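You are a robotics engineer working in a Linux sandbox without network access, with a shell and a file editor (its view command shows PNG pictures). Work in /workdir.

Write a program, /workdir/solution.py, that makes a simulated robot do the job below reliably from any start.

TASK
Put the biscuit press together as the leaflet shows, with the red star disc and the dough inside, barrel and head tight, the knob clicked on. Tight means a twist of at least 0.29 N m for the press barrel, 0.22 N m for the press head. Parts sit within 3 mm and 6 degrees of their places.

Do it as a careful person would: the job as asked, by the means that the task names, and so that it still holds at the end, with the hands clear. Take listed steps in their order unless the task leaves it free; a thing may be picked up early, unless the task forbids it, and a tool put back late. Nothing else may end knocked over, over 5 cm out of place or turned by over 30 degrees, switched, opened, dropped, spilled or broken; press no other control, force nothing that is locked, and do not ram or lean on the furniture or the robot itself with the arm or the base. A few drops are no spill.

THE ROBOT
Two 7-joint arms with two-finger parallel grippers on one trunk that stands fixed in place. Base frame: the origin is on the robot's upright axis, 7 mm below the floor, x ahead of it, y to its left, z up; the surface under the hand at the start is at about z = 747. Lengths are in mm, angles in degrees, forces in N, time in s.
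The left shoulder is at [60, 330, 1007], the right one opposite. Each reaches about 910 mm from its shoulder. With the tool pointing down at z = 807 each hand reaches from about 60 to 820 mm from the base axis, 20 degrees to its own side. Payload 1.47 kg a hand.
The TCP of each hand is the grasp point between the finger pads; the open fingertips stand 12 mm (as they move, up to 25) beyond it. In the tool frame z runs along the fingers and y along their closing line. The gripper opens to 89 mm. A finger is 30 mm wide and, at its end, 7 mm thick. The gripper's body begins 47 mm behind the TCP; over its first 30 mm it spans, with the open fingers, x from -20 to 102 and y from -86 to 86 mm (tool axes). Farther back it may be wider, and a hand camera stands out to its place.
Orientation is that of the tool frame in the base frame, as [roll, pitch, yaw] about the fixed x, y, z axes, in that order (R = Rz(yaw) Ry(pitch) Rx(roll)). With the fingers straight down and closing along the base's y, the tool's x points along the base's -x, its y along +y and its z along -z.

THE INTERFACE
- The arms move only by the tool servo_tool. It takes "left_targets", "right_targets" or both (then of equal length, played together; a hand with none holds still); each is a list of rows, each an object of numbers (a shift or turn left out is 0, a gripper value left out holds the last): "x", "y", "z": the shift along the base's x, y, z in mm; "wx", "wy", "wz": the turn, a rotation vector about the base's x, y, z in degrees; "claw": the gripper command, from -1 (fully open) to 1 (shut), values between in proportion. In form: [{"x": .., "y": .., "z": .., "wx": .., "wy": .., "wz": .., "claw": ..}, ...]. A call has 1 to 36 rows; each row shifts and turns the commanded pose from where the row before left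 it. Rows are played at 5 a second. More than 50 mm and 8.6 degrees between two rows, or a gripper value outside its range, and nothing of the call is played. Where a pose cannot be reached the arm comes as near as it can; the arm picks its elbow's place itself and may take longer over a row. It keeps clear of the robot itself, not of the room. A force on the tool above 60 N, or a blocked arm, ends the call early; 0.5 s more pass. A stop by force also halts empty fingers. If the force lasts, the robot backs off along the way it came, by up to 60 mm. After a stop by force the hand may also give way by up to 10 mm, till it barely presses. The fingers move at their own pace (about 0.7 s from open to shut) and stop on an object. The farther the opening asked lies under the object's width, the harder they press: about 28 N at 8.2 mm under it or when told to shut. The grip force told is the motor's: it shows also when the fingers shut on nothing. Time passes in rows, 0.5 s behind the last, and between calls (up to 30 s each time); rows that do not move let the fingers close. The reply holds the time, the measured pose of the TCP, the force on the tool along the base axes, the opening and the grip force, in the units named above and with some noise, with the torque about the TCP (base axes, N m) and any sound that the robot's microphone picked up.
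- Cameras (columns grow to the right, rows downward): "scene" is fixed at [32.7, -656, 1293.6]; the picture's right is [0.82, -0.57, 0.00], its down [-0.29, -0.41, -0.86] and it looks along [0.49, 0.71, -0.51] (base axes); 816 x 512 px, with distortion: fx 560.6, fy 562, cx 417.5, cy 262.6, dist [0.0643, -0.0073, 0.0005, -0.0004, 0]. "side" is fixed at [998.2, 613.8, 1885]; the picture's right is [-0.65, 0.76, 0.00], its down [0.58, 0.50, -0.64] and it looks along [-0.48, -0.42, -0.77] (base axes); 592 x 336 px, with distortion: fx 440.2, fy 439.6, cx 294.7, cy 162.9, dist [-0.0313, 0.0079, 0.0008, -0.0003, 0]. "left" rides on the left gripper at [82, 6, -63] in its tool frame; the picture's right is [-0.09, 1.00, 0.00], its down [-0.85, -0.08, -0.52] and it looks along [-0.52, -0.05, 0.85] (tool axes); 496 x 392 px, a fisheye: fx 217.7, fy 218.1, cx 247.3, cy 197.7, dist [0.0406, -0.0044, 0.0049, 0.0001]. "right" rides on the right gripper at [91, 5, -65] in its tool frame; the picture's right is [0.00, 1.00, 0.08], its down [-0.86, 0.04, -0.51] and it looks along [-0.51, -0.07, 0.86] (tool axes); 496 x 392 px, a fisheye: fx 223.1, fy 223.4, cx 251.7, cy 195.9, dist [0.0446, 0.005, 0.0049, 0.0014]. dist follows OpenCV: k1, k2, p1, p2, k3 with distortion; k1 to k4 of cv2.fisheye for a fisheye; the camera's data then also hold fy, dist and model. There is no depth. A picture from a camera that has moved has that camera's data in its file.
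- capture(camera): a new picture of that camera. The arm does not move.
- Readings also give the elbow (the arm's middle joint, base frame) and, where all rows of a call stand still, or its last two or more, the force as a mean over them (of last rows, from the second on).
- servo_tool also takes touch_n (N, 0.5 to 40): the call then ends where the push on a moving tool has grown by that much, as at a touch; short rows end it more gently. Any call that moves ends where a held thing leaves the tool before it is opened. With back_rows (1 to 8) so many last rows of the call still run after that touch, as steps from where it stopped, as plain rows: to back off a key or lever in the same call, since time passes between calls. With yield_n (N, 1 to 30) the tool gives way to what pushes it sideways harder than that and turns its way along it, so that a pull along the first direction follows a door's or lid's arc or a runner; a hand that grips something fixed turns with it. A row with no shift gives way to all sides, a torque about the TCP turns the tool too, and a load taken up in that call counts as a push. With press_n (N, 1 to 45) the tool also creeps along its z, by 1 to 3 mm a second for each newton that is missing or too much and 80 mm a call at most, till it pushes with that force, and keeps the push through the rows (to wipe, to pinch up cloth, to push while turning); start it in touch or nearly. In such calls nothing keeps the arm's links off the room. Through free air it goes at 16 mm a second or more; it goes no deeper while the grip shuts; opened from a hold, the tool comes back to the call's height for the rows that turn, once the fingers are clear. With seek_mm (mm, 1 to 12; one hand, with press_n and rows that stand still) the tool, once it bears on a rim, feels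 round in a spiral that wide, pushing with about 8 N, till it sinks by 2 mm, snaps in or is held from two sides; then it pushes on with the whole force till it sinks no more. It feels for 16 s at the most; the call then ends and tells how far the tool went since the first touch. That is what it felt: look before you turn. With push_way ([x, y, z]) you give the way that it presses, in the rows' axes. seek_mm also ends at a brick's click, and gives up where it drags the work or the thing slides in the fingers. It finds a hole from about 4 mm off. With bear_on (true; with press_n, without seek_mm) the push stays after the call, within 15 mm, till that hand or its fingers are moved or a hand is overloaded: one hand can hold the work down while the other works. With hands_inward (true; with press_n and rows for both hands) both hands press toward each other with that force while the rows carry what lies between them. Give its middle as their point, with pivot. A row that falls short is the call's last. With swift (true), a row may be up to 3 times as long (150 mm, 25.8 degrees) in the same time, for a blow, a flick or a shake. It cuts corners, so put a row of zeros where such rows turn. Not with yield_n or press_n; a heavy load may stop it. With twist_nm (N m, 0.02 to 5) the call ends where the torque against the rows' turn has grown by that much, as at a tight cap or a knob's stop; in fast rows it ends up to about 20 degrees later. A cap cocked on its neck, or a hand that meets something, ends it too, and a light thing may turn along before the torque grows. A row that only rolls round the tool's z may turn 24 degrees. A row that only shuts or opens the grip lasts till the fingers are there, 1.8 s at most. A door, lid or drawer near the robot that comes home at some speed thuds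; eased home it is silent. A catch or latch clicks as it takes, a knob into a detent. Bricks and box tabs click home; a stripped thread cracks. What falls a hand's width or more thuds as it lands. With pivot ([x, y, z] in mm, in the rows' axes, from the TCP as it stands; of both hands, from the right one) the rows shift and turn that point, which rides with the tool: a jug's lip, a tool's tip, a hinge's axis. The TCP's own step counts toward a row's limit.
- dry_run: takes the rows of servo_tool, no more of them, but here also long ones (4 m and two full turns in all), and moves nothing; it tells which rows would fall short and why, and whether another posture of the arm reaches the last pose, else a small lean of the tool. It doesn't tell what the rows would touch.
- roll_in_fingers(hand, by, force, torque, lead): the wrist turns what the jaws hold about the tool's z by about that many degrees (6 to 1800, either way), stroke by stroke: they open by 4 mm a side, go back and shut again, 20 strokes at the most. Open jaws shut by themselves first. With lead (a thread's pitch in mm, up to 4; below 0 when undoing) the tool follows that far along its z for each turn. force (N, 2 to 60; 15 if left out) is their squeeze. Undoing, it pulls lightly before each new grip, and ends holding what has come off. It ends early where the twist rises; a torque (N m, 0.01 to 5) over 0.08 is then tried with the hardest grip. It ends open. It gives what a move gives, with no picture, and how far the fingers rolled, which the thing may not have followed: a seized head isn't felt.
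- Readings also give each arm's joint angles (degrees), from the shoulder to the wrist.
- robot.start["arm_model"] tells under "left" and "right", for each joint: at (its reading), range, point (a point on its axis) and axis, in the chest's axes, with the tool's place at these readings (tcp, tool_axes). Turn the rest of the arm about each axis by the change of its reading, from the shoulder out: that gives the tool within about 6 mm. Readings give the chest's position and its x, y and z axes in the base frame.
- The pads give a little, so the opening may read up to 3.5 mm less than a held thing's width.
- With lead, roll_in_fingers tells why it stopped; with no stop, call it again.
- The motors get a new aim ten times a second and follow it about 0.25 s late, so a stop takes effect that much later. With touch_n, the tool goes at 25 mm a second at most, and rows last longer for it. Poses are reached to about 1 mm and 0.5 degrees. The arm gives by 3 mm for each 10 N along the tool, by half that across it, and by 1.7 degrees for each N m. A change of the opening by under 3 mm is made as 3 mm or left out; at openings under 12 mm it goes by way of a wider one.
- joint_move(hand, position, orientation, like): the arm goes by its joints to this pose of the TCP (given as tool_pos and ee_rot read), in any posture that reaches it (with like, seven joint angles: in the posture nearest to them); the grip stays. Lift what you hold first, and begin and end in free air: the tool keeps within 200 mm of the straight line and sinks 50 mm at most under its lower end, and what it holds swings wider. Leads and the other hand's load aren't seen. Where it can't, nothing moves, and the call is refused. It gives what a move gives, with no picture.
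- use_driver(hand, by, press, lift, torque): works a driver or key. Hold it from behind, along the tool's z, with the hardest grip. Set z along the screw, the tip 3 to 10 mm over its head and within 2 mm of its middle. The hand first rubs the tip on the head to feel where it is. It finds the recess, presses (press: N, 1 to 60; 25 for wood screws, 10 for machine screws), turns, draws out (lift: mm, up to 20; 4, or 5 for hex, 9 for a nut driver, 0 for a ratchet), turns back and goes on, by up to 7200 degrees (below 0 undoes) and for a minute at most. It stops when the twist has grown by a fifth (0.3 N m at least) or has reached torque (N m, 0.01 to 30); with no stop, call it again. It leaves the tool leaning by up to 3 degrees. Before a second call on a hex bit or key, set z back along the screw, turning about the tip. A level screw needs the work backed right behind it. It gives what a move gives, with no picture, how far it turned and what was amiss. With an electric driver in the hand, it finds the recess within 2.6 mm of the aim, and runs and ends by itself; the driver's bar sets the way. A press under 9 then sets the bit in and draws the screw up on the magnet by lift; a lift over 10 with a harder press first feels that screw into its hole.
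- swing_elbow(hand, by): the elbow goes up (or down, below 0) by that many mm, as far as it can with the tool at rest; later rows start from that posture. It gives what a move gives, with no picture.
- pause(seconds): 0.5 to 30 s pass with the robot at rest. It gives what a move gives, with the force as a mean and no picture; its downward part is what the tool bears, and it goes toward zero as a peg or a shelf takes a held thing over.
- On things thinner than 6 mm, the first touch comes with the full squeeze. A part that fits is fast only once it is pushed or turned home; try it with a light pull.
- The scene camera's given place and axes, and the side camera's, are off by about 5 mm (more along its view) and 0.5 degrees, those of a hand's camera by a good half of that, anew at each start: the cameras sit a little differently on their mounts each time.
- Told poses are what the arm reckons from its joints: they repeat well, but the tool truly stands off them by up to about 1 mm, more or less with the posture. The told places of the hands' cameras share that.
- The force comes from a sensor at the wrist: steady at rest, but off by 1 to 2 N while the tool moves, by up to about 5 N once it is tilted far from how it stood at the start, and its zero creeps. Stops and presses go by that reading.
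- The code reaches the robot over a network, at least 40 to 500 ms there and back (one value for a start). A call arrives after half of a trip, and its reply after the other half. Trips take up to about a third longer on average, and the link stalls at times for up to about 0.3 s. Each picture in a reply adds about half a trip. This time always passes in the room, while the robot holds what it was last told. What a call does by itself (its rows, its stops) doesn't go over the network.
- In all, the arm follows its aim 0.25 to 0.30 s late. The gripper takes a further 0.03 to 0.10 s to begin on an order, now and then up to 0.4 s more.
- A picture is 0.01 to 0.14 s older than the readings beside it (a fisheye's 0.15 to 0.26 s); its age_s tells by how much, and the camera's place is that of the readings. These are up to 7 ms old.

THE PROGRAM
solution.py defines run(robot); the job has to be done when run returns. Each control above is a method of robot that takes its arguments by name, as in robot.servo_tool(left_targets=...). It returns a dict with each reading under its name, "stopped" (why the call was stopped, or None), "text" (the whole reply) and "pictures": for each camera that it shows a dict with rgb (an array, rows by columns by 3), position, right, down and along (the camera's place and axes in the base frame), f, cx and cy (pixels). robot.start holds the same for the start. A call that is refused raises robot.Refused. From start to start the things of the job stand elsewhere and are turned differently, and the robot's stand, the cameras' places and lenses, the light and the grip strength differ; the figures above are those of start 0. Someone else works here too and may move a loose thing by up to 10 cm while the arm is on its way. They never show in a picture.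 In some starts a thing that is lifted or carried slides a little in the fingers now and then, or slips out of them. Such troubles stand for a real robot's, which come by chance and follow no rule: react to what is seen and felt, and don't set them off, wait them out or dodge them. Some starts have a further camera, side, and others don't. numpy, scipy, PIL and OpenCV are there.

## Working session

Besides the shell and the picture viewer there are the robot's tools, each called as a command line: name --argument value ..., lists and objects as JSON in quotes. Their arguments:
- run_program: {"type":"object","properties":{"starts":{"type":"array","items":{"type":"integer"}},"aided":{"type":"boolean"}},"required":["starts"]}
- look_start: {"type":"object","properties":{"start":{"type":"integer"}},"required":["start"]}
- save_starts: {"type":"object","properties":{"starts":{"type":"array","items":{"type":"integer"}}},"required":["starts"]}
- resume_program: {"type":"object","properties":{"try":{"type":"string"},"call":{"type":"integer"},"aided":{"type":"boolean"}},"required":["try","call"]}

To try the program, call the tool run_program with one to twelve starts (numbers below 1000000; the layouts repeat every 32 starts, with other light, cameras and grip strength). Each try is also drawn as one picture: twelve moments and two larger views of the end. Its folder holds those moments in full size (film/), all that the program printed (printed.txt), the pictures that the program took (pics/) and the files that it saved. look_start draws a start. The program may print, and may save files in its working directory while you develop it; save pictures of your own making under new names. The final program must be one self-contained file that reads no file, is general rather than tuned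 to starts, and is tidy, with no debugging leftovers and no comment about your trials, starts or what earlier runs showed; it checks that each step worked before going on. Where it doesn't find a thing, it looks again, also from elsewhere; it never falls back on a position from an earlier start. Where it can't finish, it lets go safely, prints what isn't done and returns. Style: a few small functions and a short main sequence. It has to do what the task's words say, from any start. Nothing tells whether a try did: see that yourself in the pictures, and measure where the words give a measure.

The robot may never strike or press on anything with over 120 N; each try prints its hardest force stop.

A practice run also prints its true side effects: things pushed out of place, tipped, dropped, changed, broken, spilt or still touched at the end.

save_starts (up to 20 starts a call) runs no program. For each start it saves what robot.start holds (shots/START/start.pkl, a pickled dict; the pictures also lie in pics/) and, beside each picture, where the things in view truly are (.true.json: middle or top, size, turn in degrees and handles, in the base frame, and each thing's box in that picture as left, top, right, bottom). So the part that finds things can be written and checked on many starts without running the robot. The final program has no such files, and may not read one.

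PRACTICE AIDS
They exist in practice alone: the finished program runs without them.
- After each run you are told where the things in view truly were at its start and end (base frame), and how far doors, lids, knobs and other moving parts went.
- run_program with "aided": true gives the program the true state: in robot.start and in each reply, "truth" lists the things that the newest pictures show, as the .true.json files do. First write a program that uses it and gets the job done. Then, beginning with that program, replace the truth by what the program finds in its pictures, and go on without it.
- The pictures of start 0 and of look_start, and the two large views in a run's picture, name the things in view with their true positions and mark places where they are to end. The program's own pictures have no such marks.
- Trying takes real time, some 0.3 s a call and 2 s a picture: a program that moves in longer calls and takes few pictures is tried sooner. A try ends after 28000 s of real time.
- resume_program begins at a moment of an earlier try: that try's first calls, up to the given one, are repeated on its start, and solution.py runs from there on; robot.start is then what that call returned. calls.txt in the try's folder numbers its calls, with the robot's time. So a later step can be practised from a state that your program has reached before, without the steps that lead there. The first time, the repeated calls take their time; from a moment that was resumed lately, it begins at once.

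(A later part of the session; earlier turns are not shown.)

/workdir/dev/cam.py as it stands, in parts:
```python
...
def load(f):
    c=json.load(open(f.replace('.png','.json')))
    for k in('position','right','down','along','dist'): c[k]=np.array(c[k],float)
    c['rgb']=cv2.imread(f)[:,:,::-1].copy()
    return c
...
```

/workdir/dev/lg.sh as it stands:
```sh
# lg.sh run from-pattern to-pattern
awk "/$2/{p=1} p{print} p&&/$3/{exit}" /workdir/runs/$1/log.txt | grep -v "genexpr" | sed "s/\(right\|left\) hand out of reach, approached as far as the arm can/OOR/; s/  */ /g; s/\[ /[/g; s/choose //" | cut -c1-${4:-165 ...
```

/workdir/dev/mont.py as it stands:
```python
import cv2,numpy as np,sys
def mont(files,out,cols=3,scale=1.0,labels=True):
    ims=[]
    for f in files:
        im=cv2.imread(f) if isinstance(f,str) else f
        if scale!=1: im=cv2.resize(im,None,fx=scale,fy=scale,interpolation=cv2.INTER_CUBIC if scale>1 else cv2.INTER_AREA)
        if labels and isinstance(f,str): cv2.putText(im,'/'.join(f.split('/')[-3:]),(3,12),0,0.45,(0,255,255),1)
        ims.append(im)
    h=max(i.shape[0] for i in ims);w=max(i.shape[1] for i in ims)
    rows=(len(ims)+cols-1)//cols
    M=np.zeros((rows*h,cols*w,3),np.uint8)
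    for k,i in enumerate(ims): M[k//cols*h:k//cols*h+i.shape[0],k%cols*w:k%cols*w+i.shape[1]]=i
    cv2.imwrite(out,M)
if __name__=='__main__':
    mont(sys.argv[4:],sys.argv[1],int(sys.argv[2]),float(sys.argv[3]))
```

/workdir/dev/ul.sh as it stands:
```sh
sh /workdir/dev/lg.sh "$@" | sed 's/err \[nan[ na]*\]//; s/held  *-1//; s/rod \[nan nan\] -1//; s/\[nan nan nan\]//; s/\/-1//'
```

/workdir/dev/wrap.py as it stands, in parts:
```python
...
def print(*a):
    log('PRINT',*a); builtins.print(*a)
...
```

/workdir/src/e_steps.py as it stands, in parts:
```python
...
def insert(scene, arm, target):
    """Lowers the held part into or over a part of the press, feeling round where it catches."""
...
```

run_program --starts '[173,174,175,176,177,178,179,180]'

```text
start 173: the program ran to its end; ended at 2459 s after 1590 calls; force stops 0; side effects: none; picture: runs/079_start173/film.png
truly, at the start (base frame, mm): press foot ring middle [655.0, 36.0, 763.0], turned -149.0 degrees; star disc middle [505.0, 389.0, 779.0], turned -116.0 degrees; sealing ring middle [524.0, 298.0, 778.0], turned -137.0 degrees; dough log middle [598.0, 376.0, 791.0], turned 73.0 degrees; plunger middle [527.0, -400.0, 800.0], turned -60.0 degrees; stop collar middle [466.0, -236.0, 772.0], turned -179.0 degrees; press barrel middle [716.0, 388.0, 772.0], turned -57.0 degrees; press head middle [670.0, -145.0, 758.0], turned -82.0 degrees; plunger knob middle [590.0, -287.0, 778.0], turned -139.0 degrees; diamond disc middle [461.0, 351.0, 779.0], turned -137.0 degrees; disc stand middle [564.0, 329.0, 763.0], turned -137.0 degrees; flower disc middle [549.0, 432.0, 779.0], turned -137.0 degrees; plunger stand middle [569.0, -281.0, 762.0], turned -95.0 degrees
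truly, at the end (base frame, mm): press foot ring middle [505.0, -15.0, 763.0], turned 152.0 degrees; star disc middle [505.0, -16.0, 762.0], turned -82.0 degrees; sealing ring middle [504.0, -16.0, 765.0], turned -121.0 degrees; dough log middle [504.0, -17.0, 790.0], turned 63.0 degrees; plunger middle [505.0, -16.0, 867.0], turned -58.0 degrees; stop collar middle [174.0, 41.0, 54.0], turned 81.0 degrees; press barrel middle [505.0, -15.0, 818.0], turned 116.0 degrees; press head middle [505.0, -15.0, 866.0], turned -51.0 degrees; plunger knob middle [590.0, -287.0, 778.0], turned -139.0 degrees; diamond disc middle [461.0, 351.0, 779.0], turned -137.0 degrees; flower disc middle [549.0, 432.0, 779.0], turned -137.0 degrees; disc stand middle [564.0, 329.0, 763.0], turned -137.0 degrees; plunger stand middle [569.0, -281.0, 762.0], turned -95.0 degrees
set the barrel on: it did not fit that way
The barrel took a twist of 0.47 N m.
set the head on: it was not where it had been
The head took a twist of 0.35 N m.
put the collar on: the fingers did not get round it
the collar: it slipped from the fingers
put the collar on: it was not in its place
put the collar on: it was not where it had been
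put the collar on: it was not where it had been
put the collar on: the fingers did not get round it
put the collar on: there was no room to take it
put the collar on: there was no room to take it
put the collar on: there was no room to take it
put the collar on: there was no room to take it
put the collar on: the fingers did not get round it
put the collar on: there was no room to take it
put the collar on: there was no room to take it
put the collar on: there was no room to take it
put the collar on: there was no room to take it
Stopped, as 14 attempts failed. Not done: put the collar on, click the knob on, check the press.

start 174: the program ran to its end; ended at 1038 s after 664 calls; force stops 0; side effects: none; picture: runs/079_start174/film.png
truly, at the start (base frame, mm): press foot ring middle [468.0, -63.0, 758.0], turned 126.0 degrees; star disc middle [315.0, 280.0, 776.0], turned 89.0 degrees; sealing ring middle [395.0, 235.0, 774.0], turned -64.0 degrees; dough log middle [478.0, 411.0, 771.0], turned -104.0 degrees; plunger middle [421.0, -226.0, 810.0], turned 132.0 degrees; stop collar middle [538.0, -244.0, 767.0], turned 104.0 degrees; press barrel middle [530.0, 227.0, 783.0], turned -91.0 degrees; press head middle [417.0, -319.0, 768.0], turned 76.0 degrees; plunger knob middle [268.0, -354.0, 758.0], turned -68.0 degrees; diamond disc middle [317.0, 222.0, 776.0], turned -90.0 degrees; disc stand middle [405.0, 279.0, 760.0], turned -90.0 degrees; plunger stand middle [415.0, -265.0, 757.0], turned -104.0 degrees; flower disc middle [317.0, 336.0, 776.0], turned -90.0 degrees; biscuit press leaflet middle [721.0, 73.0, 877.0], turned -91.0 degrees
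truly, at the end (base frame, mm): press foot ring middle [469.0, -70.0, 758.0], turned 121.0 degrees; star disc middle [469.0, -71.0, 757.0], turned 81.0 degrees; sealing ring middle [468.0, -71.0, 761.0], turned -84.0 degrees; dough log middle [468.0, -71.0, 785.0], turned -101.0 degrees; plunger middle [469.0, -70.0, 862.0], turned 131.0 degrees; stop collar middle [469.0, -70.0, 876.0], turned 104.0 degrees; press barrel middle [469.0, -70.0, 813.0], turned 78.0 degrees; press head middle [469.0, -70.0, 860.0], turned 128.0 degrees; plunger knob middle [469.0, -70.0, 916.0], turned -38.0 degrees; flower disc middle [317.0, 336.0, 776.0], turned -90.0 degrees; disc stand middle [405.0, 279.0, 760.0], turned -90.0 degrees; diamond disc middle [317.0, 222.0, 776.0], turned -90.0 degrees; plunger stand middle [415.0, -265.0, 757.0], turned -104.0 degrees
The barrel took a twist of 0.49 N m.
The head took a twist of 0.34 N m.
The press is put together.

start 175: the program ran to its end; ended at 1247 s after 707 calls; force stops 0; side effects: none; picture: runs/079_start175/film.png
truly, at the start (base frame, mm): press foot ring middle [604.0, 54.0, 753.0], turned 41.0 degrees; star disc middle [354.0, 466.0, 768.0], turned -74.0 degrees; sealing ring middle [435.0, 409.0, 767.0], turned 85.0 degrees; dough log middle [318.0, 424.0, 780.0], turned 108.0 degrees; plunger middle [488.0, -24.0, 790.0], turned 1.0 degrees; stop collar middle [581.0, -85.0, 762.0], turned -172.0 degrees; press barrel middle [422.0, 324.0, 769.0], turned -160.0 degrees; press head middle [614.0, -194.0, 763.0], turned -100.0 degrees; plunger knob middle [419.0, -224.0, 768.0], turned 128.0 degrees; plunger stand middle [502.0, -143.0, 752.0], turned -87.0 degrees; diamond disc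 middle [355.0, 407.0, 768.0], turned -94.0 degrees; disc stand middle [446.0, 460.0, 753.0], turned -94.0 degrees; flower disc middle [363.0, 525.0, 768.0], turned -94.0 degrees; biscuit press leaflet middle [764.0, 300.0, 872.0], turned -89.0 degrees
truly, at the end (base frame, mm): press foot ring middle [435.0, 31.0, 753.0], turned 32.0 degrees; star disc middle [434.0, 30.0, 752.0], turned -82.0 degrees; sealing ring middle [435.0, 31.0, 755.0], turned 72.0 degrees; dough log middle [435.0, 32.0, 780.0], turned 109.0 degrees; plunger middle [436.0, 31.0, 856.0], turned 1.0 degrees; stop collar middle [435.0, 31.0, 871.0], turned -175.0 degrees; press barrel middle [435.0, 31.0, 807.0], turned -32.0 degrees; press head middle [435.0, 31.0, 855.0], turned 163.0 degrees; plunger knob middle [436.0, 31.0, 910.0], turned 128.0 degrees; diamond disc middle [355.0, 407.0, 768.0], turned -94.0 degrees; flower disc middle [363.0, 525.0, 768.0], turned -94.0 degrees; disc stand middle [446.0, 460.0, 753.0], turned -94.0 degrees; plunger stand middle [502.0, -143.0, 752.0], turned -87.0 degrees
The barrel took a twist of 0.45 N m.
The head took a twist of 0.36 N m.
The press is put together.

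start 176: the program ran to its end; ended at 1411 s after 831 calls; force stops 0; side effects: none; picture: runs/079_start176/film.png
truly, at the start (base frame, mm): press foot ring middle [661.0, -105.0, 760.0], turned 41.0 degrees; star disc middle [511.0, 109.0, 778.0], turned -70.0 degrees; sealing ring middle [606.0, 98.0, 776.0], turned 116.0 degrees; dough log middle [676.0, 322.0, 773.0], turned -48.0 degrees; plunger middle [414.0, -403.0, 814.0], turned 84.0 degrees; stop collar middle [522.0, -302.0, 755.0], turned 90.0 degrees; press barrel middle [733.0, 216.0, 779.0], turned 22.0 degrees; press head middle [680.0, -355.0, 765.0], turned -165.0 degrees; plunger knob middle [523.0, -416.0, 776.0], turned 4.0 degrees; plunger stand middle [542.0, -424.0, 759.0], turned -102.0 degrees; flower disc middle [492.0, 161.0, 778.0], turned -67.0 degrees; diamond disc middle [535.0, 58.0, 778.0], turned -67.0 degrees; disc stand middle [592.0, 142.0, 762.0], turned -67.0 degrees
truly, at the end (base frame, mm): press foot ring middle [510.0, -63.0, 760.0], turned 84.0 degrees; star disc middle [510.0, -64.0, 760.0], turned -74.0 degrees; sealing ring middle [510.0, -64.0, 763.0], turned 83.0 degrees; dough log middle [509.0, -64.0, 788.0], turned -154.0 degrees; plunger middle [510.0, -63.0, 866.0], turned 84.0 degrees; stop collar middle [510.0, -64.0, 881.0], turned 120.0 degrees; press barrel middle [510.0, -63.0, 816.0], turned 116.0 degrees; press head middle [510.0, -63.0, 864.0], turned -49.0 degrees; plunger knob middle [510.0, -63.0, 921.0], turned 4.0 degrees; plunger stand middle [542.0, -424.0, 759.0], turned -102.0 degrees; flower disc middle [492.0, 161.0, 778.0], turned -67.0 degrees
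look at the star disc: it lay askew
look at the star disc: it lay askew
look at the star disc: it lay askew
The barrel took a twist of 0.57 N m.
set the head on: it was not where it had been
The head took a twist of 0.41 N m.
The press is put together.

start 177: the program ran to its end; ended at 1175 s after 733 calls; force stops 0; side effects: none; picture: runs/079_start177/film.png
truly, at the start (base frame, mm): press foot ring middle [420.0, 63.0, 745.0], turned -116.0 degrees; star disc middle [391.0, 263.0, 762.0], turned -98.0 degrees; sealing ring middle [467.0, 211.0, 760.0], turned -104.0 degrees; dough log middle [567.0, 253.0, 774.0], turned -62.0 degrees; plunger middle [319.0, -222.0, 783.0], turned -77.0 degrees; stop collar middle [499.0, -363.0, 754.0], turned -32.0 degrees; press barrel middle [510.0, 324.0, 769.0], turned 16.0 degrees; press head middle [283.0, -367.0, 751.0], turned 139.0 degrees; plunger knob middle [421.0, -297.0, 761.0], turned -161.0 degrees; flower disc middle [397.0, 320.0, 762.0], turned -93.0 degrees; diamond disc middle [391.0, 205.0, 762.0], turned -93.0 degrees; disc stand middle [479.0, 258.0, 746.0], turned -93.0 degrees; biscuit press leaflet middle [742.0, -58.0, 864.0], turned -95.0 degrees; plunger stand middle [425.0, -367.0, 744.0], turned -90.0 degrees
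truly, at the end (base frame, mm): press foot ring middle [420.0, 53.0, 745.0], turned -126.0 degrees; star disc middle [420.0, 52.0, 744.0], turned -104.0 degrees; sealing ring middle [421.0, 53.0, 748.0], turned -131.0 degrees; dough log middle [421.0, 54.0, 773.0], turned -65.0 degrees; plunger middle [421.0, 53.0, 851.0], turned -78.0 degrees; stop collar middle [421.0, 53.0, 866.0], turned -32.0 degrees; press barrel middle [420.0, 53.0, 801.0], turned -67.0 degrees; press head middle [420.0, 53.0, 849.0], turned -57.0 degrees; plunger knob middle [421.0, 53.0, 907.0], turned -161.0 degrees; flower disc middle [397.0, 320.0, 762.0], turned -93.0 degrees; plunger stand middle [427.0, -366.0, 744.0], turned -90.0 degrees; diamond disc middle [391.0, 205.0, 762.0], turned -93.0 degrees; disc stand middle [479.0, 258.0, 746.0], turned -93.0 degrees
set the barrel on: it did not fit that way
The barrel took a twist of 0.50 N m.
The head took a twist of 0.36 N m.
The press is put together.

start 178: the program ran to its end; ended at 1101 s after 689 calls; force stops 0; side effects: none; picture: runs/079_start178/film.png
truly, at the start (base frame, mm): press foot ring middle [611.0, -12.0, 748.0], turned 61.0 degrees; star disc middle [503.0, 320.0, 765.0], turned -102.0 degrees; sealing ring middle [594.0, 287.0, 764.0], turned -59.0 degrees; dough log middle [676.0, 424.0, 776.0], turned -28.0 degrees; plunger middle [397.0, -282.0, 785.0], turned 116.0 degrees; stop collar middle [659.0, -280.0, 757.0], turned -30.0 degrees; press barrel middle [597.0, 397.0, 772.0], turned -103.0 degrees; press head middle [457.0, -172.0, 752.0], turned 13.0 degrees; plunger knob middle [479.0, -397.0, 748.0], turned -173.0 degrees; diamond disc middle [515.0, 266.0,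 765.0], turned -79.0 degrees; flower disc middle [494.0, 375.0, 765.0], turned -79.0 degrees; plunger stand middle [566.0, -280.0, 747.0], turned -102.0 degrees; disc stand middle [589.0, 337.0, 749.0], turned -79.0 degrees; biscuit press leaflet middle [880.0, -117.0, 867.0], turned -92.0 degrees
truly, at the end (base frame, mm): press foot ring middle [520.0, 6.0, 748.0], turned 88.0 degrees; star disc middle [519.0, 6.0, 747.0], turned -114.0 degrees; sealing ring middle [520.0, 7.0, 750.0], turned -73.0 degrees; dough log middle [520.0, 7.0, 775.0], turned -74.0 degrees; plunger middle [520.0, 6.0, 851.0], turned 114.0 degrees; stop collar middle [520.0, 5.0, 866.0], turned 0.0 degrees; press barrel middle [520.0, 6.0, 802.0], turned 149.0 degrees; press head middle [520.0, 6.0, 850.0], turned 113.0 degrees; plunger knob middle [520.0, 6.0, 905.0], turned -158.0 degrees; flower disc middle [494.0, 375.0, 765.0], turned -79.0 degrees; diamond disc middle [515.0, 266.0, 765.0], turned -79.0 degrees; disc stand middle [589.0, 337.0, 749.0], turned -79.0 degrees; plunger stand middle [566.0, -280.0, 747.0], turned -102.0 degrees
The barrel took a twist of 0.44 N m.
The head took a twist of 0.34 N m.
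The press is put together.

start 179: the program ran to its end; ended at 1276 s after 812 calls; force stops 0; side effects: none; picture: runs/079_start179/film.png
truly, at the start (base frame, mm): press foot ring middle [497.0, -124.0, 756.0], turned 34.0 degrees; star disc middle [520.0, 252.0, 773.0], turned -91.0 degrees; sealing ring middle [595.0, 200.0, 771.0], turned 97.0 degrees; dough log middle [422.0, 151.0, 768.0], turned 10.0 degrees; plunger middle [547.0, -472.0, 807.0], turned -171.0 degrees; stop collar middle [579.0, -226.0, 750.0], turned -5.0 degrees; press barrel middle [793.0, 212.0, 765.0], turned -5.0 degrees; press head middle [531.0, -328.0, 766.0], turned 156.0 degrees; plunger knob middle [455.0, -388.0, 771.0], turned -54.0 degrees; plunger stand middle [497.0, -380.0, 755.0], turned -110.0 degrees; diamond disc middle [514.0, 191.0, 773.0], turned -93.0 degrees; flower disc middle [521.0, 308.0, 773.0], turned -93.0 degrees; disc stand middle [601.0, 245.0, 757.0], turned -93.0 degrees
truly, at the end (base frame, mm): press foot ring middle [486.0, -13.0, 756.0], turned 22.0 degrees; star disc middle [485.0, -13.0, 755.0], turned -97.0 degrees; sealing ring middle [486.0, -13.0, 758.0], turned 72.0 degrees; dough log middle [487.0, -13.0, 782.0], turned 0.0 degrees; plunger middle [486.0, -14.0, 857.0], turned -174.0 degrees; stop collar middle [487.0, -13.0, 872.0], turned -12.0 degrees; press barrel middle [486.0, -13.0, 809.0], turned -130.0 degrees; press head middle [486.0, -13.0, 856.0], turned -170.0 degrees; plunger knob middle [486.0, -13.0, 911.0], turned -59.0 degrees; flower disc middle [521.0, 308.0, 773.0], turned -93.0 degrees; plunger stand middle [497.0, -380.0, 755.0], turned -110.0 degrees; diamond disc middle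 [514.0, 191.0, 773.0], turned -93.0 degrees; disc stand middle [601.0, 245.0, 757.0], turned -93.0 degrees
The barrel took a twist of 0.46 N m.
the head: it slipped from the fingers
set the head on: it was not in its place
The head took a twist of 0.35 N m.
the collar: it slipped from the fingers
put the collar on: it was not in its place
The press is put together.

start 180: the program ran to its end; ended at 1175 s after 684 calls; force stops 0; side effects: none; picture: runs/079_start180/film.png
truly, at the start (base frame, mm): press foot ring middle [531.0, 170.0, 756.0], turned 99.0 degrees; star disc middle [430.0, 431.0, 774.0], turned 78.0 degrees; sealing ring middle [520.0, 417.0, 772.0], turned -72.0 degrees; dough log middle [392.0, 297.0, 768.0], turned -59.0 degrees; plunger middle [505.0, -108.0, 808.0], turned 96.0 degrees; stop collar middle [664.0, -130.0, 750.0], turned 40.0 degrees; press barrel middle [509.0, 315.0, 764.0], turned -164.0 degrees; press head middle [346.0, -163.0, 766.0], turned -139.0 degrees; plunger knob middle [615.0, -278.0, 758.0], turned 60.0 degrees; diamond disc middle [445.0, 377.0, 774.0], turned -72.0 degrees; plunger stand middle [474.0, -167.0, 755.0], turned -87.0 degrees; flower disc middle [409.0, 485.0, 774.0], turned -72.0 degrees; disc stand middle [509.0, 458.0, 757.0], turned -72.0 degrees
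truly, at the end (base frame, mm): press foot ring middle [434.0, 1.0, 756.0], turned 98.0 degrees; star disc middle [433.0, 1.0, 755.0], turned 63.0 degrees; sealing ring middle [434.0, 1.0, 758.0], turned -90.0 degrees; dough log middle [433.0, 1.0, 783.0], turned -62.0 degrees; plunger middle [435.0, 1.0, 859.0], turned 94.0 degrees; stop collar middle [434.0, 1.0, 874.0], turned 22.0 degrees; press barrel middle [434.0, 1.0, 810.0], turned 123.0 degrees; press head middle [434.0, 1.0, 857.0], turned -87.0 degrees; plunger knob middle [435.0, 1.0, 913.0], turned -153.0 degrees; diamond disc middle [445.0, 377.0, 774.0], turned -72.0 degrees; flower disc middle [409.0, 485.0, 774.0], turned -72.0 degrees; disc stand middle [509.0, 458.0, 757.0], turned -72.0 degrees; plunger stand middle [474.0, -167.0, 755.0], turned -87.0 degrees
The barrel took a twist of 0.53 N m.
The head took a twist of 0.35 N m.
The press is put together.
```

```bash
cd /workdir; grep -n "head took" runs/079_start173/log.txt; sh dev/ul.sh 079_start173 "head took" "not where it had" | cut -c1-230 | head -60
```

```text
203: 612 1014 PRINT The head took a twist of 0.35 N m.
 612 1014 PRINT The head took a twist of 0.35 N m.
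 612 1014 plan_grasp cost 1.2 [465.7 -236. 792.1] x [-0.7 -0.7 0. ] z [-0. -0. -1.] [36.8 20.8] gaps [4. 5.2 30. ]
 620 1025 see pick collar s 1.02 oc 0.00 d [-0.2 0.5 0.3]  tilt 0
 620 1025 plan_grasp cost 0.7 [464.9 -236.2 792.4] x [0.3 -1. 0. ] z [0. 0. -1.] [36.8 20.8] gaps [4.9 4.9 30. ]
 627 1035 see pick collar s 1.06 oc 0.00 d [0.1 -0.7 0.5]  tilt 0
 628 1040 feel True short [0.8 0.9 6. ]
 630 1042 PRINT put the collar on: the fingers did not get round it
 631 1043 plan_grasp cost 1.3 [464.9 -236.2 792.4] x [1. 0. 0.] z [0. 0. -1.] [36.8 20.8] gaps [4.9 5.8 6.1]
 640 1056 see pick collar s 1.04 oc 0.00 d [0.7 -0.6 0.3]  tilt 0
 640 1056 plan_grasp cost 1.2 [465.5 -236.8 792.6] x [1. 0.3 0. ] z [0. 0. -1.] [36.8 20.8] gaps [5.2 5.2 9.7]
 645 1062 see pick collar s 0.99 oc 0.00 d [-0. -0. -0.5]  tilt 0
 646 1067 feel False short [0.4 0.4 0.2]
 647 1068 grip True 20.8 20.4 28.0
 648 1070 servo right [465.4, -237.2, 837.7] F [0.0, -0.1, -0.5] row 6 (right hand): the held thing left the tool 
 649 1071 pause right [465.4, -237.2, 837.7] F [-0.1, -0.2, -0.5] {'heard': 'thud, thud'}
 649 1071 PRINT the collar: it slipped from the fingers
 659 1086 press is_seated 2 0.29 d [0.1 0.1]  
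 659 1086 UNSEEN is_seated collar s -0.10 oc 0.00 d [0. 0. 0.]  tilt 0
 676 1109 SEARCH collar 4 0.14 [356.3 -203.3 759.1]  tilt 14
 730 1187 SEARCH collar 20 0.16 [803.8 -95.5 764.7]  tilt 8
 730 1187 PRINT put the collar on: it was not in its place
 730 1187 plan_grasp cost 22.9 [800.9 -110.5 779.4] x [0. -0.7 -0.7] z [0.1 0.7 -0.7] [37.4 21.4] gaps [2.1 3.3 30. ]
 736 1202 servo right [816.6, -162.7, 872.3] F [-0.6, -0.1, -0.4] {'OOR': 'row 5 (row 5: the arm is stretched; short by 26.0 mm and 0.0 degrees)'}
 737 1204 servo right [816.8, -163.1, 875.8] F [-0.3, 0.4, 0.0] {'OOR': 'row 3 (row 3: the arm is stretched; short by 25.0 mm and 0.0 degrees)'}
 739 1205 UNSEEN pick collar s -0.03 oc 0.30 d [0. 0. 0.]  tilt 8
 740 1206 servo right [815.1, -164.1, 915.1] F [-0.1, 0.5, -0.3] {'OOR': 'row 2 (row 2: the arm is stretched; short by 20.0 mm and 0.0 degrees)'}
 756 1228 SEARCH collar 4 0.15 [541.2 -179.5 757.5]  tilt 90
 811 1306 SEARCH collar 20 0.13 [597.9 171.7 754.6]  tilt 6
 811 1306 PRINT put the collar on: it was not where it had been
```

```bash
cd /workdir && ls -l --time-style=full-iso runs/078_start165/log.txt runs/079_start1{73,80}/log.txt | cut -c30-; cp -r src dev/src_079; cat src/*.py > solution.py && python3 -m pyflakes solution.py; python3 -c "import solution"; grep -n -i -E "open\(|pickle|truth|debug|trial|start [0-9]" solution.py; wc -l solution.py; awk 'length>125' solution.py | wc -l
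```

```text
9 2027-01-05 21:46:27.959507148 +0000 runs/078_start165/log.txt
0 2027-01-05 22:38:38.377636147 +0000 runs/079_start173/log.txt
7 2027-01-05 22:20:23.427941327 +0000 runs/079_start180/log.txt
1537 solution.py
3
python3.13: No module named pyflakes
```

View /workdir/runs/079_start173/film.png

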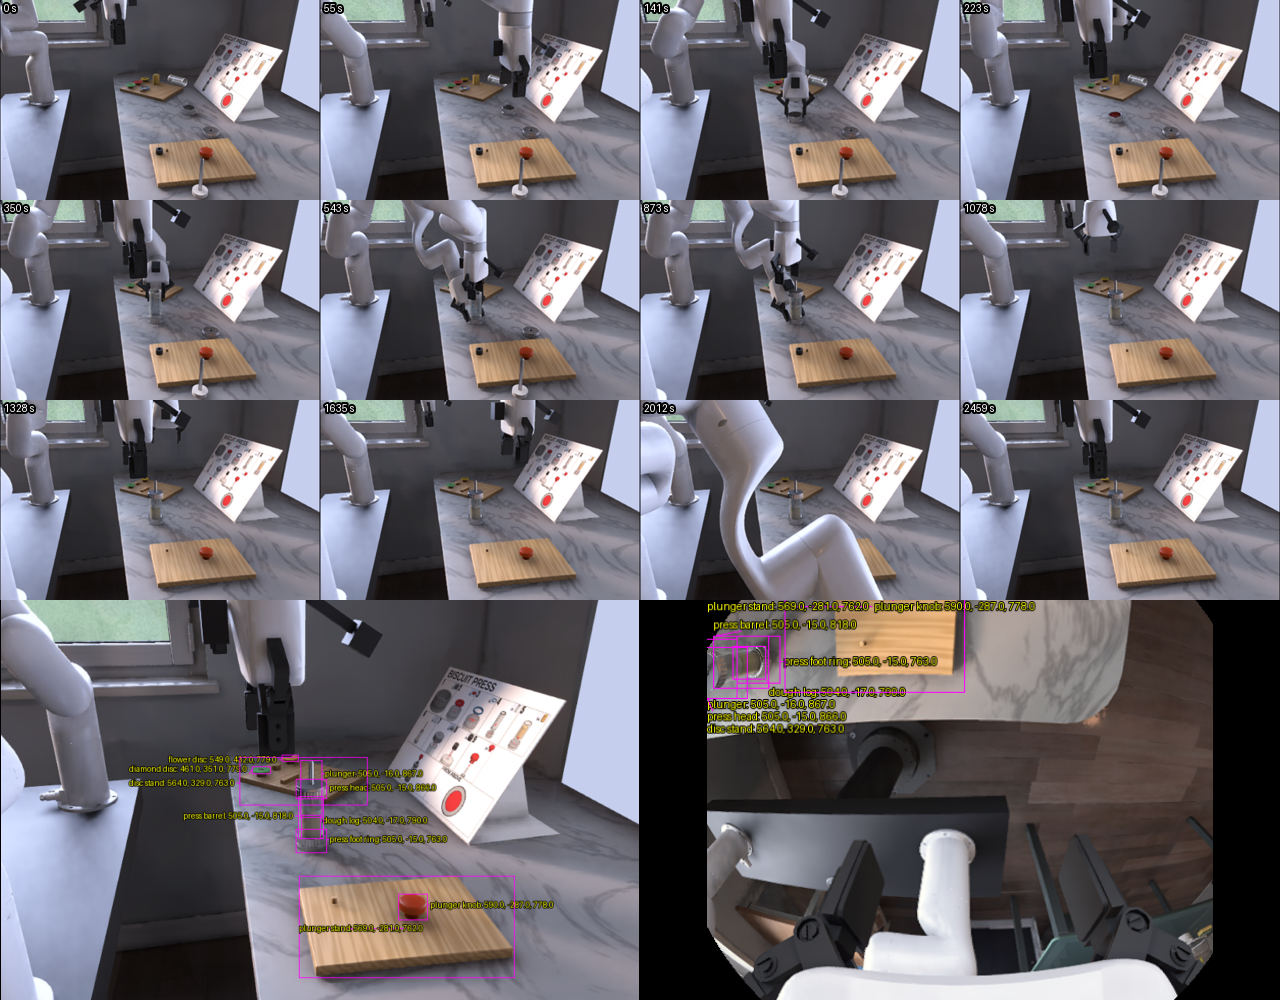

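run_program --starts '[181,182,183,184,185,186]'

```text
start 181: the program ran to its end; ended at 1344 s after 786 calls; force stops 0; side effects: none; picture: runs/080_start181/film.png
truly, at the start (base frame, mm): press foot ring middle [554.0, -5.0, 753.0], turned -115.0 degrees; star disc middle [283.0, 249.0, 770.0], turned 84.0 degrees; sealing ring middle [371.0, 209.0, 768.0], turned 117.0 degrees; dough log middle [470.0, 136.0, 766.0], turned 86.0 degrees; plunger middle [458.0, -450.0, 791.0], turned 10.0 degrees; stop collar middle [508.0, -444.0, 747.0], turned 53.0 degrees; press barrel middle [377.0, 374.0, 772.0], turned 138.0 degrees; press head middle [318.0, -374.0, 748.0], turned 110.0 degrees; plunger knob middle [575.0, -202.0, 769.0], turned 174.0 degrees; diamond disc middle [290.0, 195.0, 770.0], turned -85.0 degrees; disc stand middle [369.0, 258.0, 754.0], turned -85.0 degrees; plunger stand middle [457.0, -241.0, 752.0], turned -82.0 degrees; flower disc middle [281.0, 307.0, 770.0], turned -85.0 degrees; biscuit press leaflet middle [729.0, -56.0, 872.0], turned -85.0 degrees
truly, at the end (base frame, mm): press foot ring middle [433.0, -2.0, 753.0], turned -121.0 degrees; star disc middle [433.0, -1.0, 752.0], turned 60.0 degrees; sealing ring middle [432.0, -1.0, 756.0], turned 104.0 degrees; dough log middle [433.0, 0.0, 781.0], turned 86.0 degrees; plunger middle [434.0, -2.0, 860.0], turned 9.0 degrees; stop collar middle [434.0, -2.0, 875.0], turned 17.0 degrees; press barrel middle [433.0, -2.0, 809.0], turned -50.0 degrees; press head middle [433.0, -2.0, 858.0], turned 33.0 degrees; plunger knob middle [434.0, -2.0, 916.0], turned 180.0 degrees; flower disc middle [281.0, 307.0, 770.0], turned -85.0 degrees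; disc stand middle [369.0, 258.0, 754.0], turned -85.0 degrees; plunger stand middle [457.0, -241.0, 752.0], turned -82.0 degrees; diamond disc middle [290.0, 195.0, 770.0], turned -85.0 degrees
set the barrel on: it did not fit that way
The barrel took a twist of 0.50 N m.
The head took a twist of 0.39 N m.
the collar: it slipped from the fingers
put the collar on: it was not in its place
The press is put together.

start 182: the program ran to its end; ended at 1245 s after 760 calls; force stops 0; side effects: none; picture: runs/080_start182/film.png
truly, at the start (base frame, mm): press foot ring middle [691.0, 5.0, 749.0], turned -109.0 degrees; star disc middle [527.0, 263.0, 764.0], turned -93.0 degrees; sealing ring middle [600.0, 204.0, 763.0], turned -98.0 degrees; dough log middle [608.0, 112.0, 761.0], turned -131.0 degrees; plunger middle [565.0, -359.0, 801.0], turned 151.0 degrees; stop collar middle [668.0, -351.0, 743.0], turned -55.0 degrees; press barrel middle [610.0, 285.0, 772.0], turned -71.0 degrees; press head middle [595.0, -415.0, 759.0], turned 158.0 degrees; plunger knob middle [364.0, -333.0, 749.0], turned -5.0 degrees; plunger stand middle [510.0, -406.0, 748.0], turned -114.0 degrees; diamond disc middle [521.0, 206.0, 764.0], turned -98.0 degrees; flower disc middle [536.0, 319.0, 764.0], turned -98.0 degrees; disc stand middle [611.0, 251.0, 749.0], turned -98.0 degrees; biscuit press leaflet middle [865.0, -166.0, 868.0], turned -97.0 degrees
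truly, at the end (base frame, mm): press foot ring middle [502.0, -10.0, 749.0], turned 166.0 degrees; star disc middle [502.0, -10.0, 748.0], turned -83.0 degrees; sealing ring middle [502.0, -10.0, 751.0], turned -108.0 degrees; dough log middle [501.0, -10.0, 776.0], turned -136.0 degrees; plunger middle [502.0, -10.0, 853.0], turned 151.0 degrees; stop collar middle [502.0, -10.0, 867.0], turned -20.0 degrees; press barrel middle [502.0, -10.0, 803.0], turned 61.0 degrees; press head middle [502.0, -10.0, 851.0], turned 124.0 degrees; plunger knob middle [502.0, -10.0, 907.0], turned -50.0 degrees; flower disc middle [536.0, 319.0, 764.0], turned -98.0 degrees; plunger stand middle [510.0, -406.0, 748.0], turned -114.0 degrees; diamond disc middle [521.0, 206.0, 764.0], turned -98.0 degrees; disc stand middle [611.0, 251.0, 749.0], turned -98.0 degrees
set the barrel on: it did not fit that way
The barrel took a twist of 0.46 N m.
The head took a twist of 0.34 N m.
The press is put together.

start 183: the program ran to its end; ended at 1441 s after 777 calls; force stops 0; side effects: none; picture: runs/080_start183/film.png
truly, at the start (base frame, mm): press foot ring middle [443.0, -198.0, 762.0], turned 174.0 degrees; star disc middle [408.0, 221.0, 778.0], turned -96.0 degrees; sealing ring middle [485.0, 179.0, 777.0], turned -83.0 degrees; dough log middle [673.0, 201.0, 765.0], turned 97.0 degrees; plunger middle [628.0, -354.0, 801.0], turned -28.0 degrees; stop collar middle [452.0, -341.0, 772.0], turned -112.0 degrees; press barrel middle [592.0, 316.0, 786.0], turned -29.0 degrees; press head middle [572.0, -532.0, 768.0], turned 74.0 degrees; plunger knob middle [328.0, -273.0, 762.0], turned -134.0 degrees; plunger stand middle [454.0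, -419.0, 761.0], turned -109.0 degrees; diamond disc middle [413.0, 162.0, 778.0], turned -85.0 degrees; flower disc middle [404.0, 278.0, 778.0], turned -85.0 degrees; biscuit press leaflet middle [773.0, -79.0, 881.0], turned -88.0 degrees; disc stand middle [492.0, 226.0, 762.0], turned -85.0 degrees
truly, at the end (base frame, mm): press foot ring middle [435.0, -4.0, 762.0], turned 180.0 degrees; star disc middle [436.0, -4.0, 761.0], turned -112.0 degrees; sealing ring middle [435.0, -5.0, 765.0], turned -70.0 degrees; dough log middle [435.0, -3.0, 790.0], turned 111.0 degrees; plunger middle [435.0, -4.0, 870.0], turned -28.0 degrees; stop collar middle [435.0, -5.0, 886.0], turned -82.0 degrees; press barrel middle [435.0, -4.0, 819.0], turned -22.0 degrees; press head middle [435.0, -4.0, 869.0], turned -95.0 degrees; plunger knob middle [435.0, -4.0, 927.0], turned -164.0 degrees; flower disc middle [404.0, 278.0, 778.0], turned -85.0 degrees; plunger stand middle [454.0, -419.0, 761.0], turned -109.0 degrees; diamond disc middle [413.0, 162.0, 778.0], turned -85.0 degrees; disc stand middle [492.0, 227.0, 762.0], turned -86.0 degrees
stand the foot ring up: it was not where it had been
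set the barrel on: it did not fit that way
The barrel took a twist of 0.52 N m.
The head took a twist of 0.41 N m.
The press is put together.

start 184: the program ran to its end; ended at 1175 s after 662 calls; force stops 0; side effects: none; picture: runs/080_start184/film.png
truly, at the start (base frame, mm): press foot ring middle [504.0, 33.0, 755.0], turned -126.0 degrees; star disc middle [461.0, 263.0, 771.0], turned -80.0 degrees; sealing ring middle [542.0, 221.0, 770.0], turned -105.0 degrees; dough log middle [715.0, 134.0, 768.0], turned -41.0 degrees; plunger middle [704.0, -358.0, 808.0], turned -157.0 degrees; stop collar middle [632.0, -235.0, 765.0], turned 108.0 degrees; press barrel middle [596.0, 283.0, 779.0], turned -158.0 degrees; press head middle [600.0, -396.0, 766.0], turned 60.0 degrees; plunger knob middle [551.0, -257.0, 771.0], turned 67.0 degrees; diamond disc middle [464.0, 202.0, 771.0], turned -85.0 degrees; flower disc middle [454.0, 320.0, 771.0], turned -85.0 degrees; disc stand middle [542.0, 268.0, 756.0], turned -85.0 degrees; plunger stand middle [573.0, -310.0, 754.0], turned -85.0 degrees
truly, at the end (base frame, mm): press foot ring middle [503.0, 30.0, 755.0], turned -130.0 degrees; star disc middle [503.0, 30.0, 755.0], turned -97.0 degrees; sealing ring middle [503.0, 30.0, 758.0], turned -102.0 degrees; dough log middle [503.0, 30.0, 783.0], turned -156.0 degrees; plunger middle [504.0, 29.0, 860.0], turned -159.0 degrees; stop collar middle [504.0, 29.0, 874.0], turned 123.0 degrees; press barrel middle [503.0, 30.0, 810.0], turned 176.0 degrees; press head middle [503.0, 30.0, 858.0], turned 116.0 degrees; plunger knob middle [504.0, 29.0, 914.0], turned 68.0 degrees; flower disc middle [454.0, 320.0, 771.0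], turned -85.0 degrees; diamond disc middle [464.0, 202.0, 771.0], turned -85.0 degrees; disc stand middle [542.0, 268.0, 756.0], turned -85.0 degrees; plunger stand middle [573.0, -310.0, 754.0], turned -85.0 degrees
The barrel took a twist of 0.44 N m.
The head took a twist of 0.37 N m.
The press is put together.

start 185: the program ran to its end; ended at 1940 s after 1271 calls; force stops 0; side effects: none; picture: runs/080_start185/film.png
truly, at the start (base frame, mm): press foot ring middle [407.0, -39.0, 757.0], turned 74.0 degrees; star disc middle [456.0, 386.0, 774.0], turned 40.0 degrees; sealing ring middle [524.0, 317.0, 773.0], turned -104.0 degrees; dough log middle [611.0, 390.0, 785.0], turned -144.0 degrees; plunger middle [440.0, -265.0, 808.0], turned 130.0 degrees; stop collar middle [632.0, -355.0, 752.0], turned -52.0 degrees; press barrel middle [713.0, 374.0, 774.0], turned -46.0 degrees; press head middle [594.0, -238.0, 767.0], turned -6.0 degrees; plunger knob middle [370.0, -310.0, 773.0], turned 30.0 degrees; diamond disc middle [442.0, 327.0, 774.0], turned -104.0 degrees; plunger stand middle [502.0, -261.0, 756.0], turned -101.0 degrees; disc stand middle [540.0, 363.0, 759.0], turned -104.0 degrees; flower disc middle [469.0, 439.0, 774.0], turned -104.0 degrees; biscuit press leaflet middle [860.0, 65.0, 877.0], turned -92.0 degrees
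truly, at the end (base frame, mm): press foot ring middle [408.0, -41.0, 757.0], turned 74.0 degrees; star disc middle [408.0, -41.0, 757.0], turned 40.0 degrees; sealing ring middle [408.0, -40.0, 760.0], turned -104.0 degrees; dough log middle [611.0, 390.0, 785.0], turned -144.0 degrees; plunger middle [440.0, -265.0, 808.0], turned 130.0 degrees; stop collar middle [632.0, -355.0, 752.0], turned -52.0 degrees; press barrel middle [999.0, 616.0, 766.0], turned -140.0 degrees; press head middle [594.0, -238.0, 767.0], turned -6.0 degrees; plunger knob middle [370.0, -310.0, 773.0], turned 30.0 degrees; diamond disc middle [442.0, 327.0, 774.0], turned -104.0 degrees; flower disc middle [469.0, 439.0, 774.0], turned -104.0 degrees; disc stand middle [540.0, 363.0, 759.0], turned -104.0 degrees; plunger stand middle [502.0, -261.0, 756.0], turned -101.0 degrees
set the barrel on: it was not where it had been
set the barrel on: it was not where it had been
set the barrel on: it was not where it had been
set the barrel on: it was not where it had been
set the barrel on: it was not where it had been
set the barrel on: it was not where it had been
set the barrel on: it was not where it had been
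set the barrel on: it was not where it had been
set the barrel on: it was not where it had been
set the barrel on: it was not where it had been
set the barrel on: it was not where it had been
set the barrel on: it was not where it had been
set the barrel on: it was not where it had been
set the barrel on: it was not where it had been
Stopped, as 14 attempts failed. Not done: screw the barrel on, put the dough in, put the plunger in, screw the head on, put the collar on, click the knob on, check the press.

start 186: the program ran to its end; ended at 1373 s after 730 calls; force stops 0; side effects: none; picture: runs/080_start186/film.png
truly, at the start (base frame, mm): press foot ring middle [564.0, 66.0, 744.0], turned 150.0 degrees; star disc middle [372.0, 352.0, 760.0], turned 106.0 degrees; sealing ring middle [450.0, 314.0, 759.0], turned -122.0 degrees; dough log middle [660.0, 371.0, 757.0], turned 111.0 degrees; plunger middle [416.0, -124.0, 797.0], turned -24.0 degrees; stop collar middle [524.0, -162.0, 754.0], turned -141.0 degrees; press barrel middle [693.0, 310.0, 753.0], turned -139.0 degrees; press head middle [593.0, -294.0, 749.0], turned 5.0 degrees; plunger knob middle [639.0, -230.0, 760.0], turned -145.0 degrees; diamond disc middle [372.0, 295.0, 760.0], turned -85.0 degrees; disc stand middle [451.0, 358.0, 745.0], turned -85.0 degrees; flower disc middle [362.0, 406.0, 760.0], turned -85.0 degrees; plunger stand middle [522.0, -180.0, 743.0], turned -95.0 degrees; biscuit press leaflet middle [834.0, 153.0, 863.0], turned -90.0 degrees
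truly, at the end (base frame, mm): press foot ring middle [430.0, 9.0, 744.0], turned 144.0 degrees; star disc middle [430.0, 8.0, 744.0], turned 81.0 degrees; sealing ring middle [430.0, 8.0, 747.0], turned -164.0 degrees; dough log middle [431.0, 7.0, 772.0], turned 60.0 degrees; plunger middle [430.0, 8.0, 849.0], turned -24.0 degrees; stop collar middle [430.0, 8.0, 864.0], turned -151.0 degrees; press barrel middle [430.0, 9.0, 799.0], turned 40.0 degrees; press head middle [430.0, 9.0, 847.0], turned 15.0 degrees; plunger knob middle [430.0, 8.0, 903.0], turned -145.0 degrees; flower disc middle [362.0, 406.0, 760.0], turned -85.0 degrees; diamond disc middle [372.0, 295.0, 760.0], turned -85.0 degrees; disc stand middle [451.0, 358.0, 745.0], turned -85.0 degrees; plunger stand middle [522.0, -180.0, 743.0], turned -95.0 degrees
the barrel: it slipped from the fingers
set the barrel on: it was not in its place
The barrel took a twist of 0.45 N m.
The head took a twist of 0.34 N m.
The press is put together.
```

```bash
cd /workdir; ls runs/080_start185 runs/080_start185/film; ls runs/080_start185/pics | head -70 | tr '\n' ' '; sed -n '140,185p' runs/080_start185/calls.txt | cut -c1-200
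```

```text
runs/080_start185:
calls.txt
film
film.png
pics
printed.txt
solution.py

runs/080_start185/film:
00_0s.png
01_61s.png
02_133s.png
03_214s.png
04_331s.png
05_455s.png
06_692s.png
07_907s.png
08_1116s.png
09_1378s.png
10_1609s.png
11_1940s.png
000_left.json 000_left.png 000_right.json 000_right.png 000_scene.json 000_scene.png 000_side.json 000_side.png 006_left.json 006_left.png 009_left.json 009_left.png 013_left.json 013_left.png 016_left.json 016_left.png 020_left.json 020_left.png 023_left.json 023_left.png 027_left.json 027_left.png 031_left.json 031_left.png 037_right.json 037_right.png 040_right.json 040_right.png 044_right.json 044_right.png 047_right.json 047_right.png 051_right.json 051_right.png 054_right.json 054_right.png 058_right.json 058_right.png 062_right.json 062_right.png 071_right.json 071_right.png 074_right.json 074_right.png 083_left.json 083_left.png 086_left.json 086_left.png 094_left.json 094_left.png 1001_right.json 1001_right.png 1005_right.json 1005_right.png 1008_right.json 1008_right.png 1015_right.json 1015_right.png 1018_right.json 1018_right.png 1024_right.json 1024_right.png 1027_right.json 1027_right.png 102_left.json 102_left.png 1032_right.json 1032_right.png 1035_right.json 1035_right.png 140 242.9 s pause
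141 243.0 s capture
142 245.1 s servo_tool
143 246.2 s pause
144 246.3 s capture
145 248.4 s servo_tool
146 250.0 s servo_tool
147 255.8 s servo_tool
148 257.0 s servo_tool
149 258.6 s servo_tool
150 260.9 s servo_tool
151 265.8 s joint_move
152 267.6 s servo_tool
153 268.7 s pause
154 268.8 s capture
155 271.1 s servo_tool
156 272.3 s pause
157 272.4 s capture
158 273.8 s servo_tool
159 275.5 s servo_tool
160 279.4 s joint_move
161 281.3 s servo_tool
162 282.4 s pause
163 282.5 s capture
164 284.6 s servo_tool
165 285.7 s pause
166 285.9 s capture
167 288.0 s servo_tool
168 290.5 s joint_move
169 292.1 s servo_tool
170 293.3 s pause
171 293.4 s capture
172 295.5 s servo_tool
173 296.6 s pause
174 296.7 s capture
175 300.8 s servo_tool
176 302.5 s joint_move
177 305.1 s joint_move
178 306.2 s pause
179 306.4 s capture
180 308.0 s joint_move
181 309.1 s pause
182 309.2 s capture
183 312.2 s joint_move
184 313.4 s pause
185 313.5 s capture
```

View /workdir/runs/080_start185/film.png

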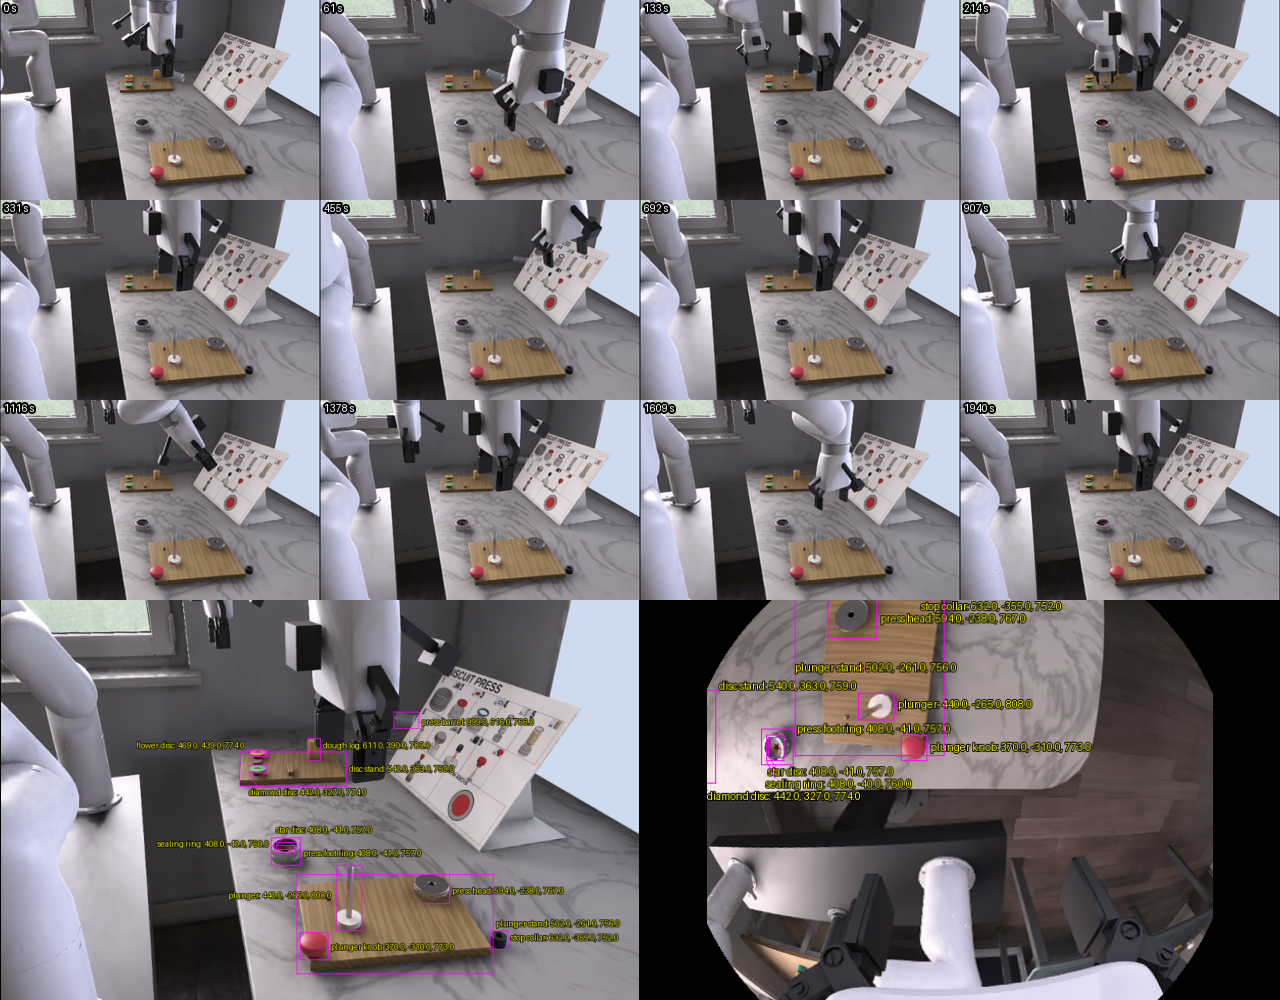

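```bash
cd /workdir && python3 - <<'EOF'
import cv2,glob,sys,json
sys.path.insert(0,'dev')
from mont import mont
ims=[]
for n in (27,31,141,144,154,157,163,166,171):
    f=glob.glob('runs/080_start185/pics/%03d_left.png'%n)
    if f:
        im=cv2.imread(f[0]); cv2.putText(im,str(n),(5,20),0,.7,(0,255,255),2); ims.append(im)
        print(n,json.load(open(f[0][:-3]+'json')).get('position'))
mont(ims,'v/s.png',3)
EOF
```

```text
27 [605.0, 50.0, 1149.4]
31 [603.5, 373.4, 1133.4]
141 [548.1, 406.0, 907.3]
154 [378.0, 64.1, 890.6]
157 [431.7, 50.7, 886.7]
```

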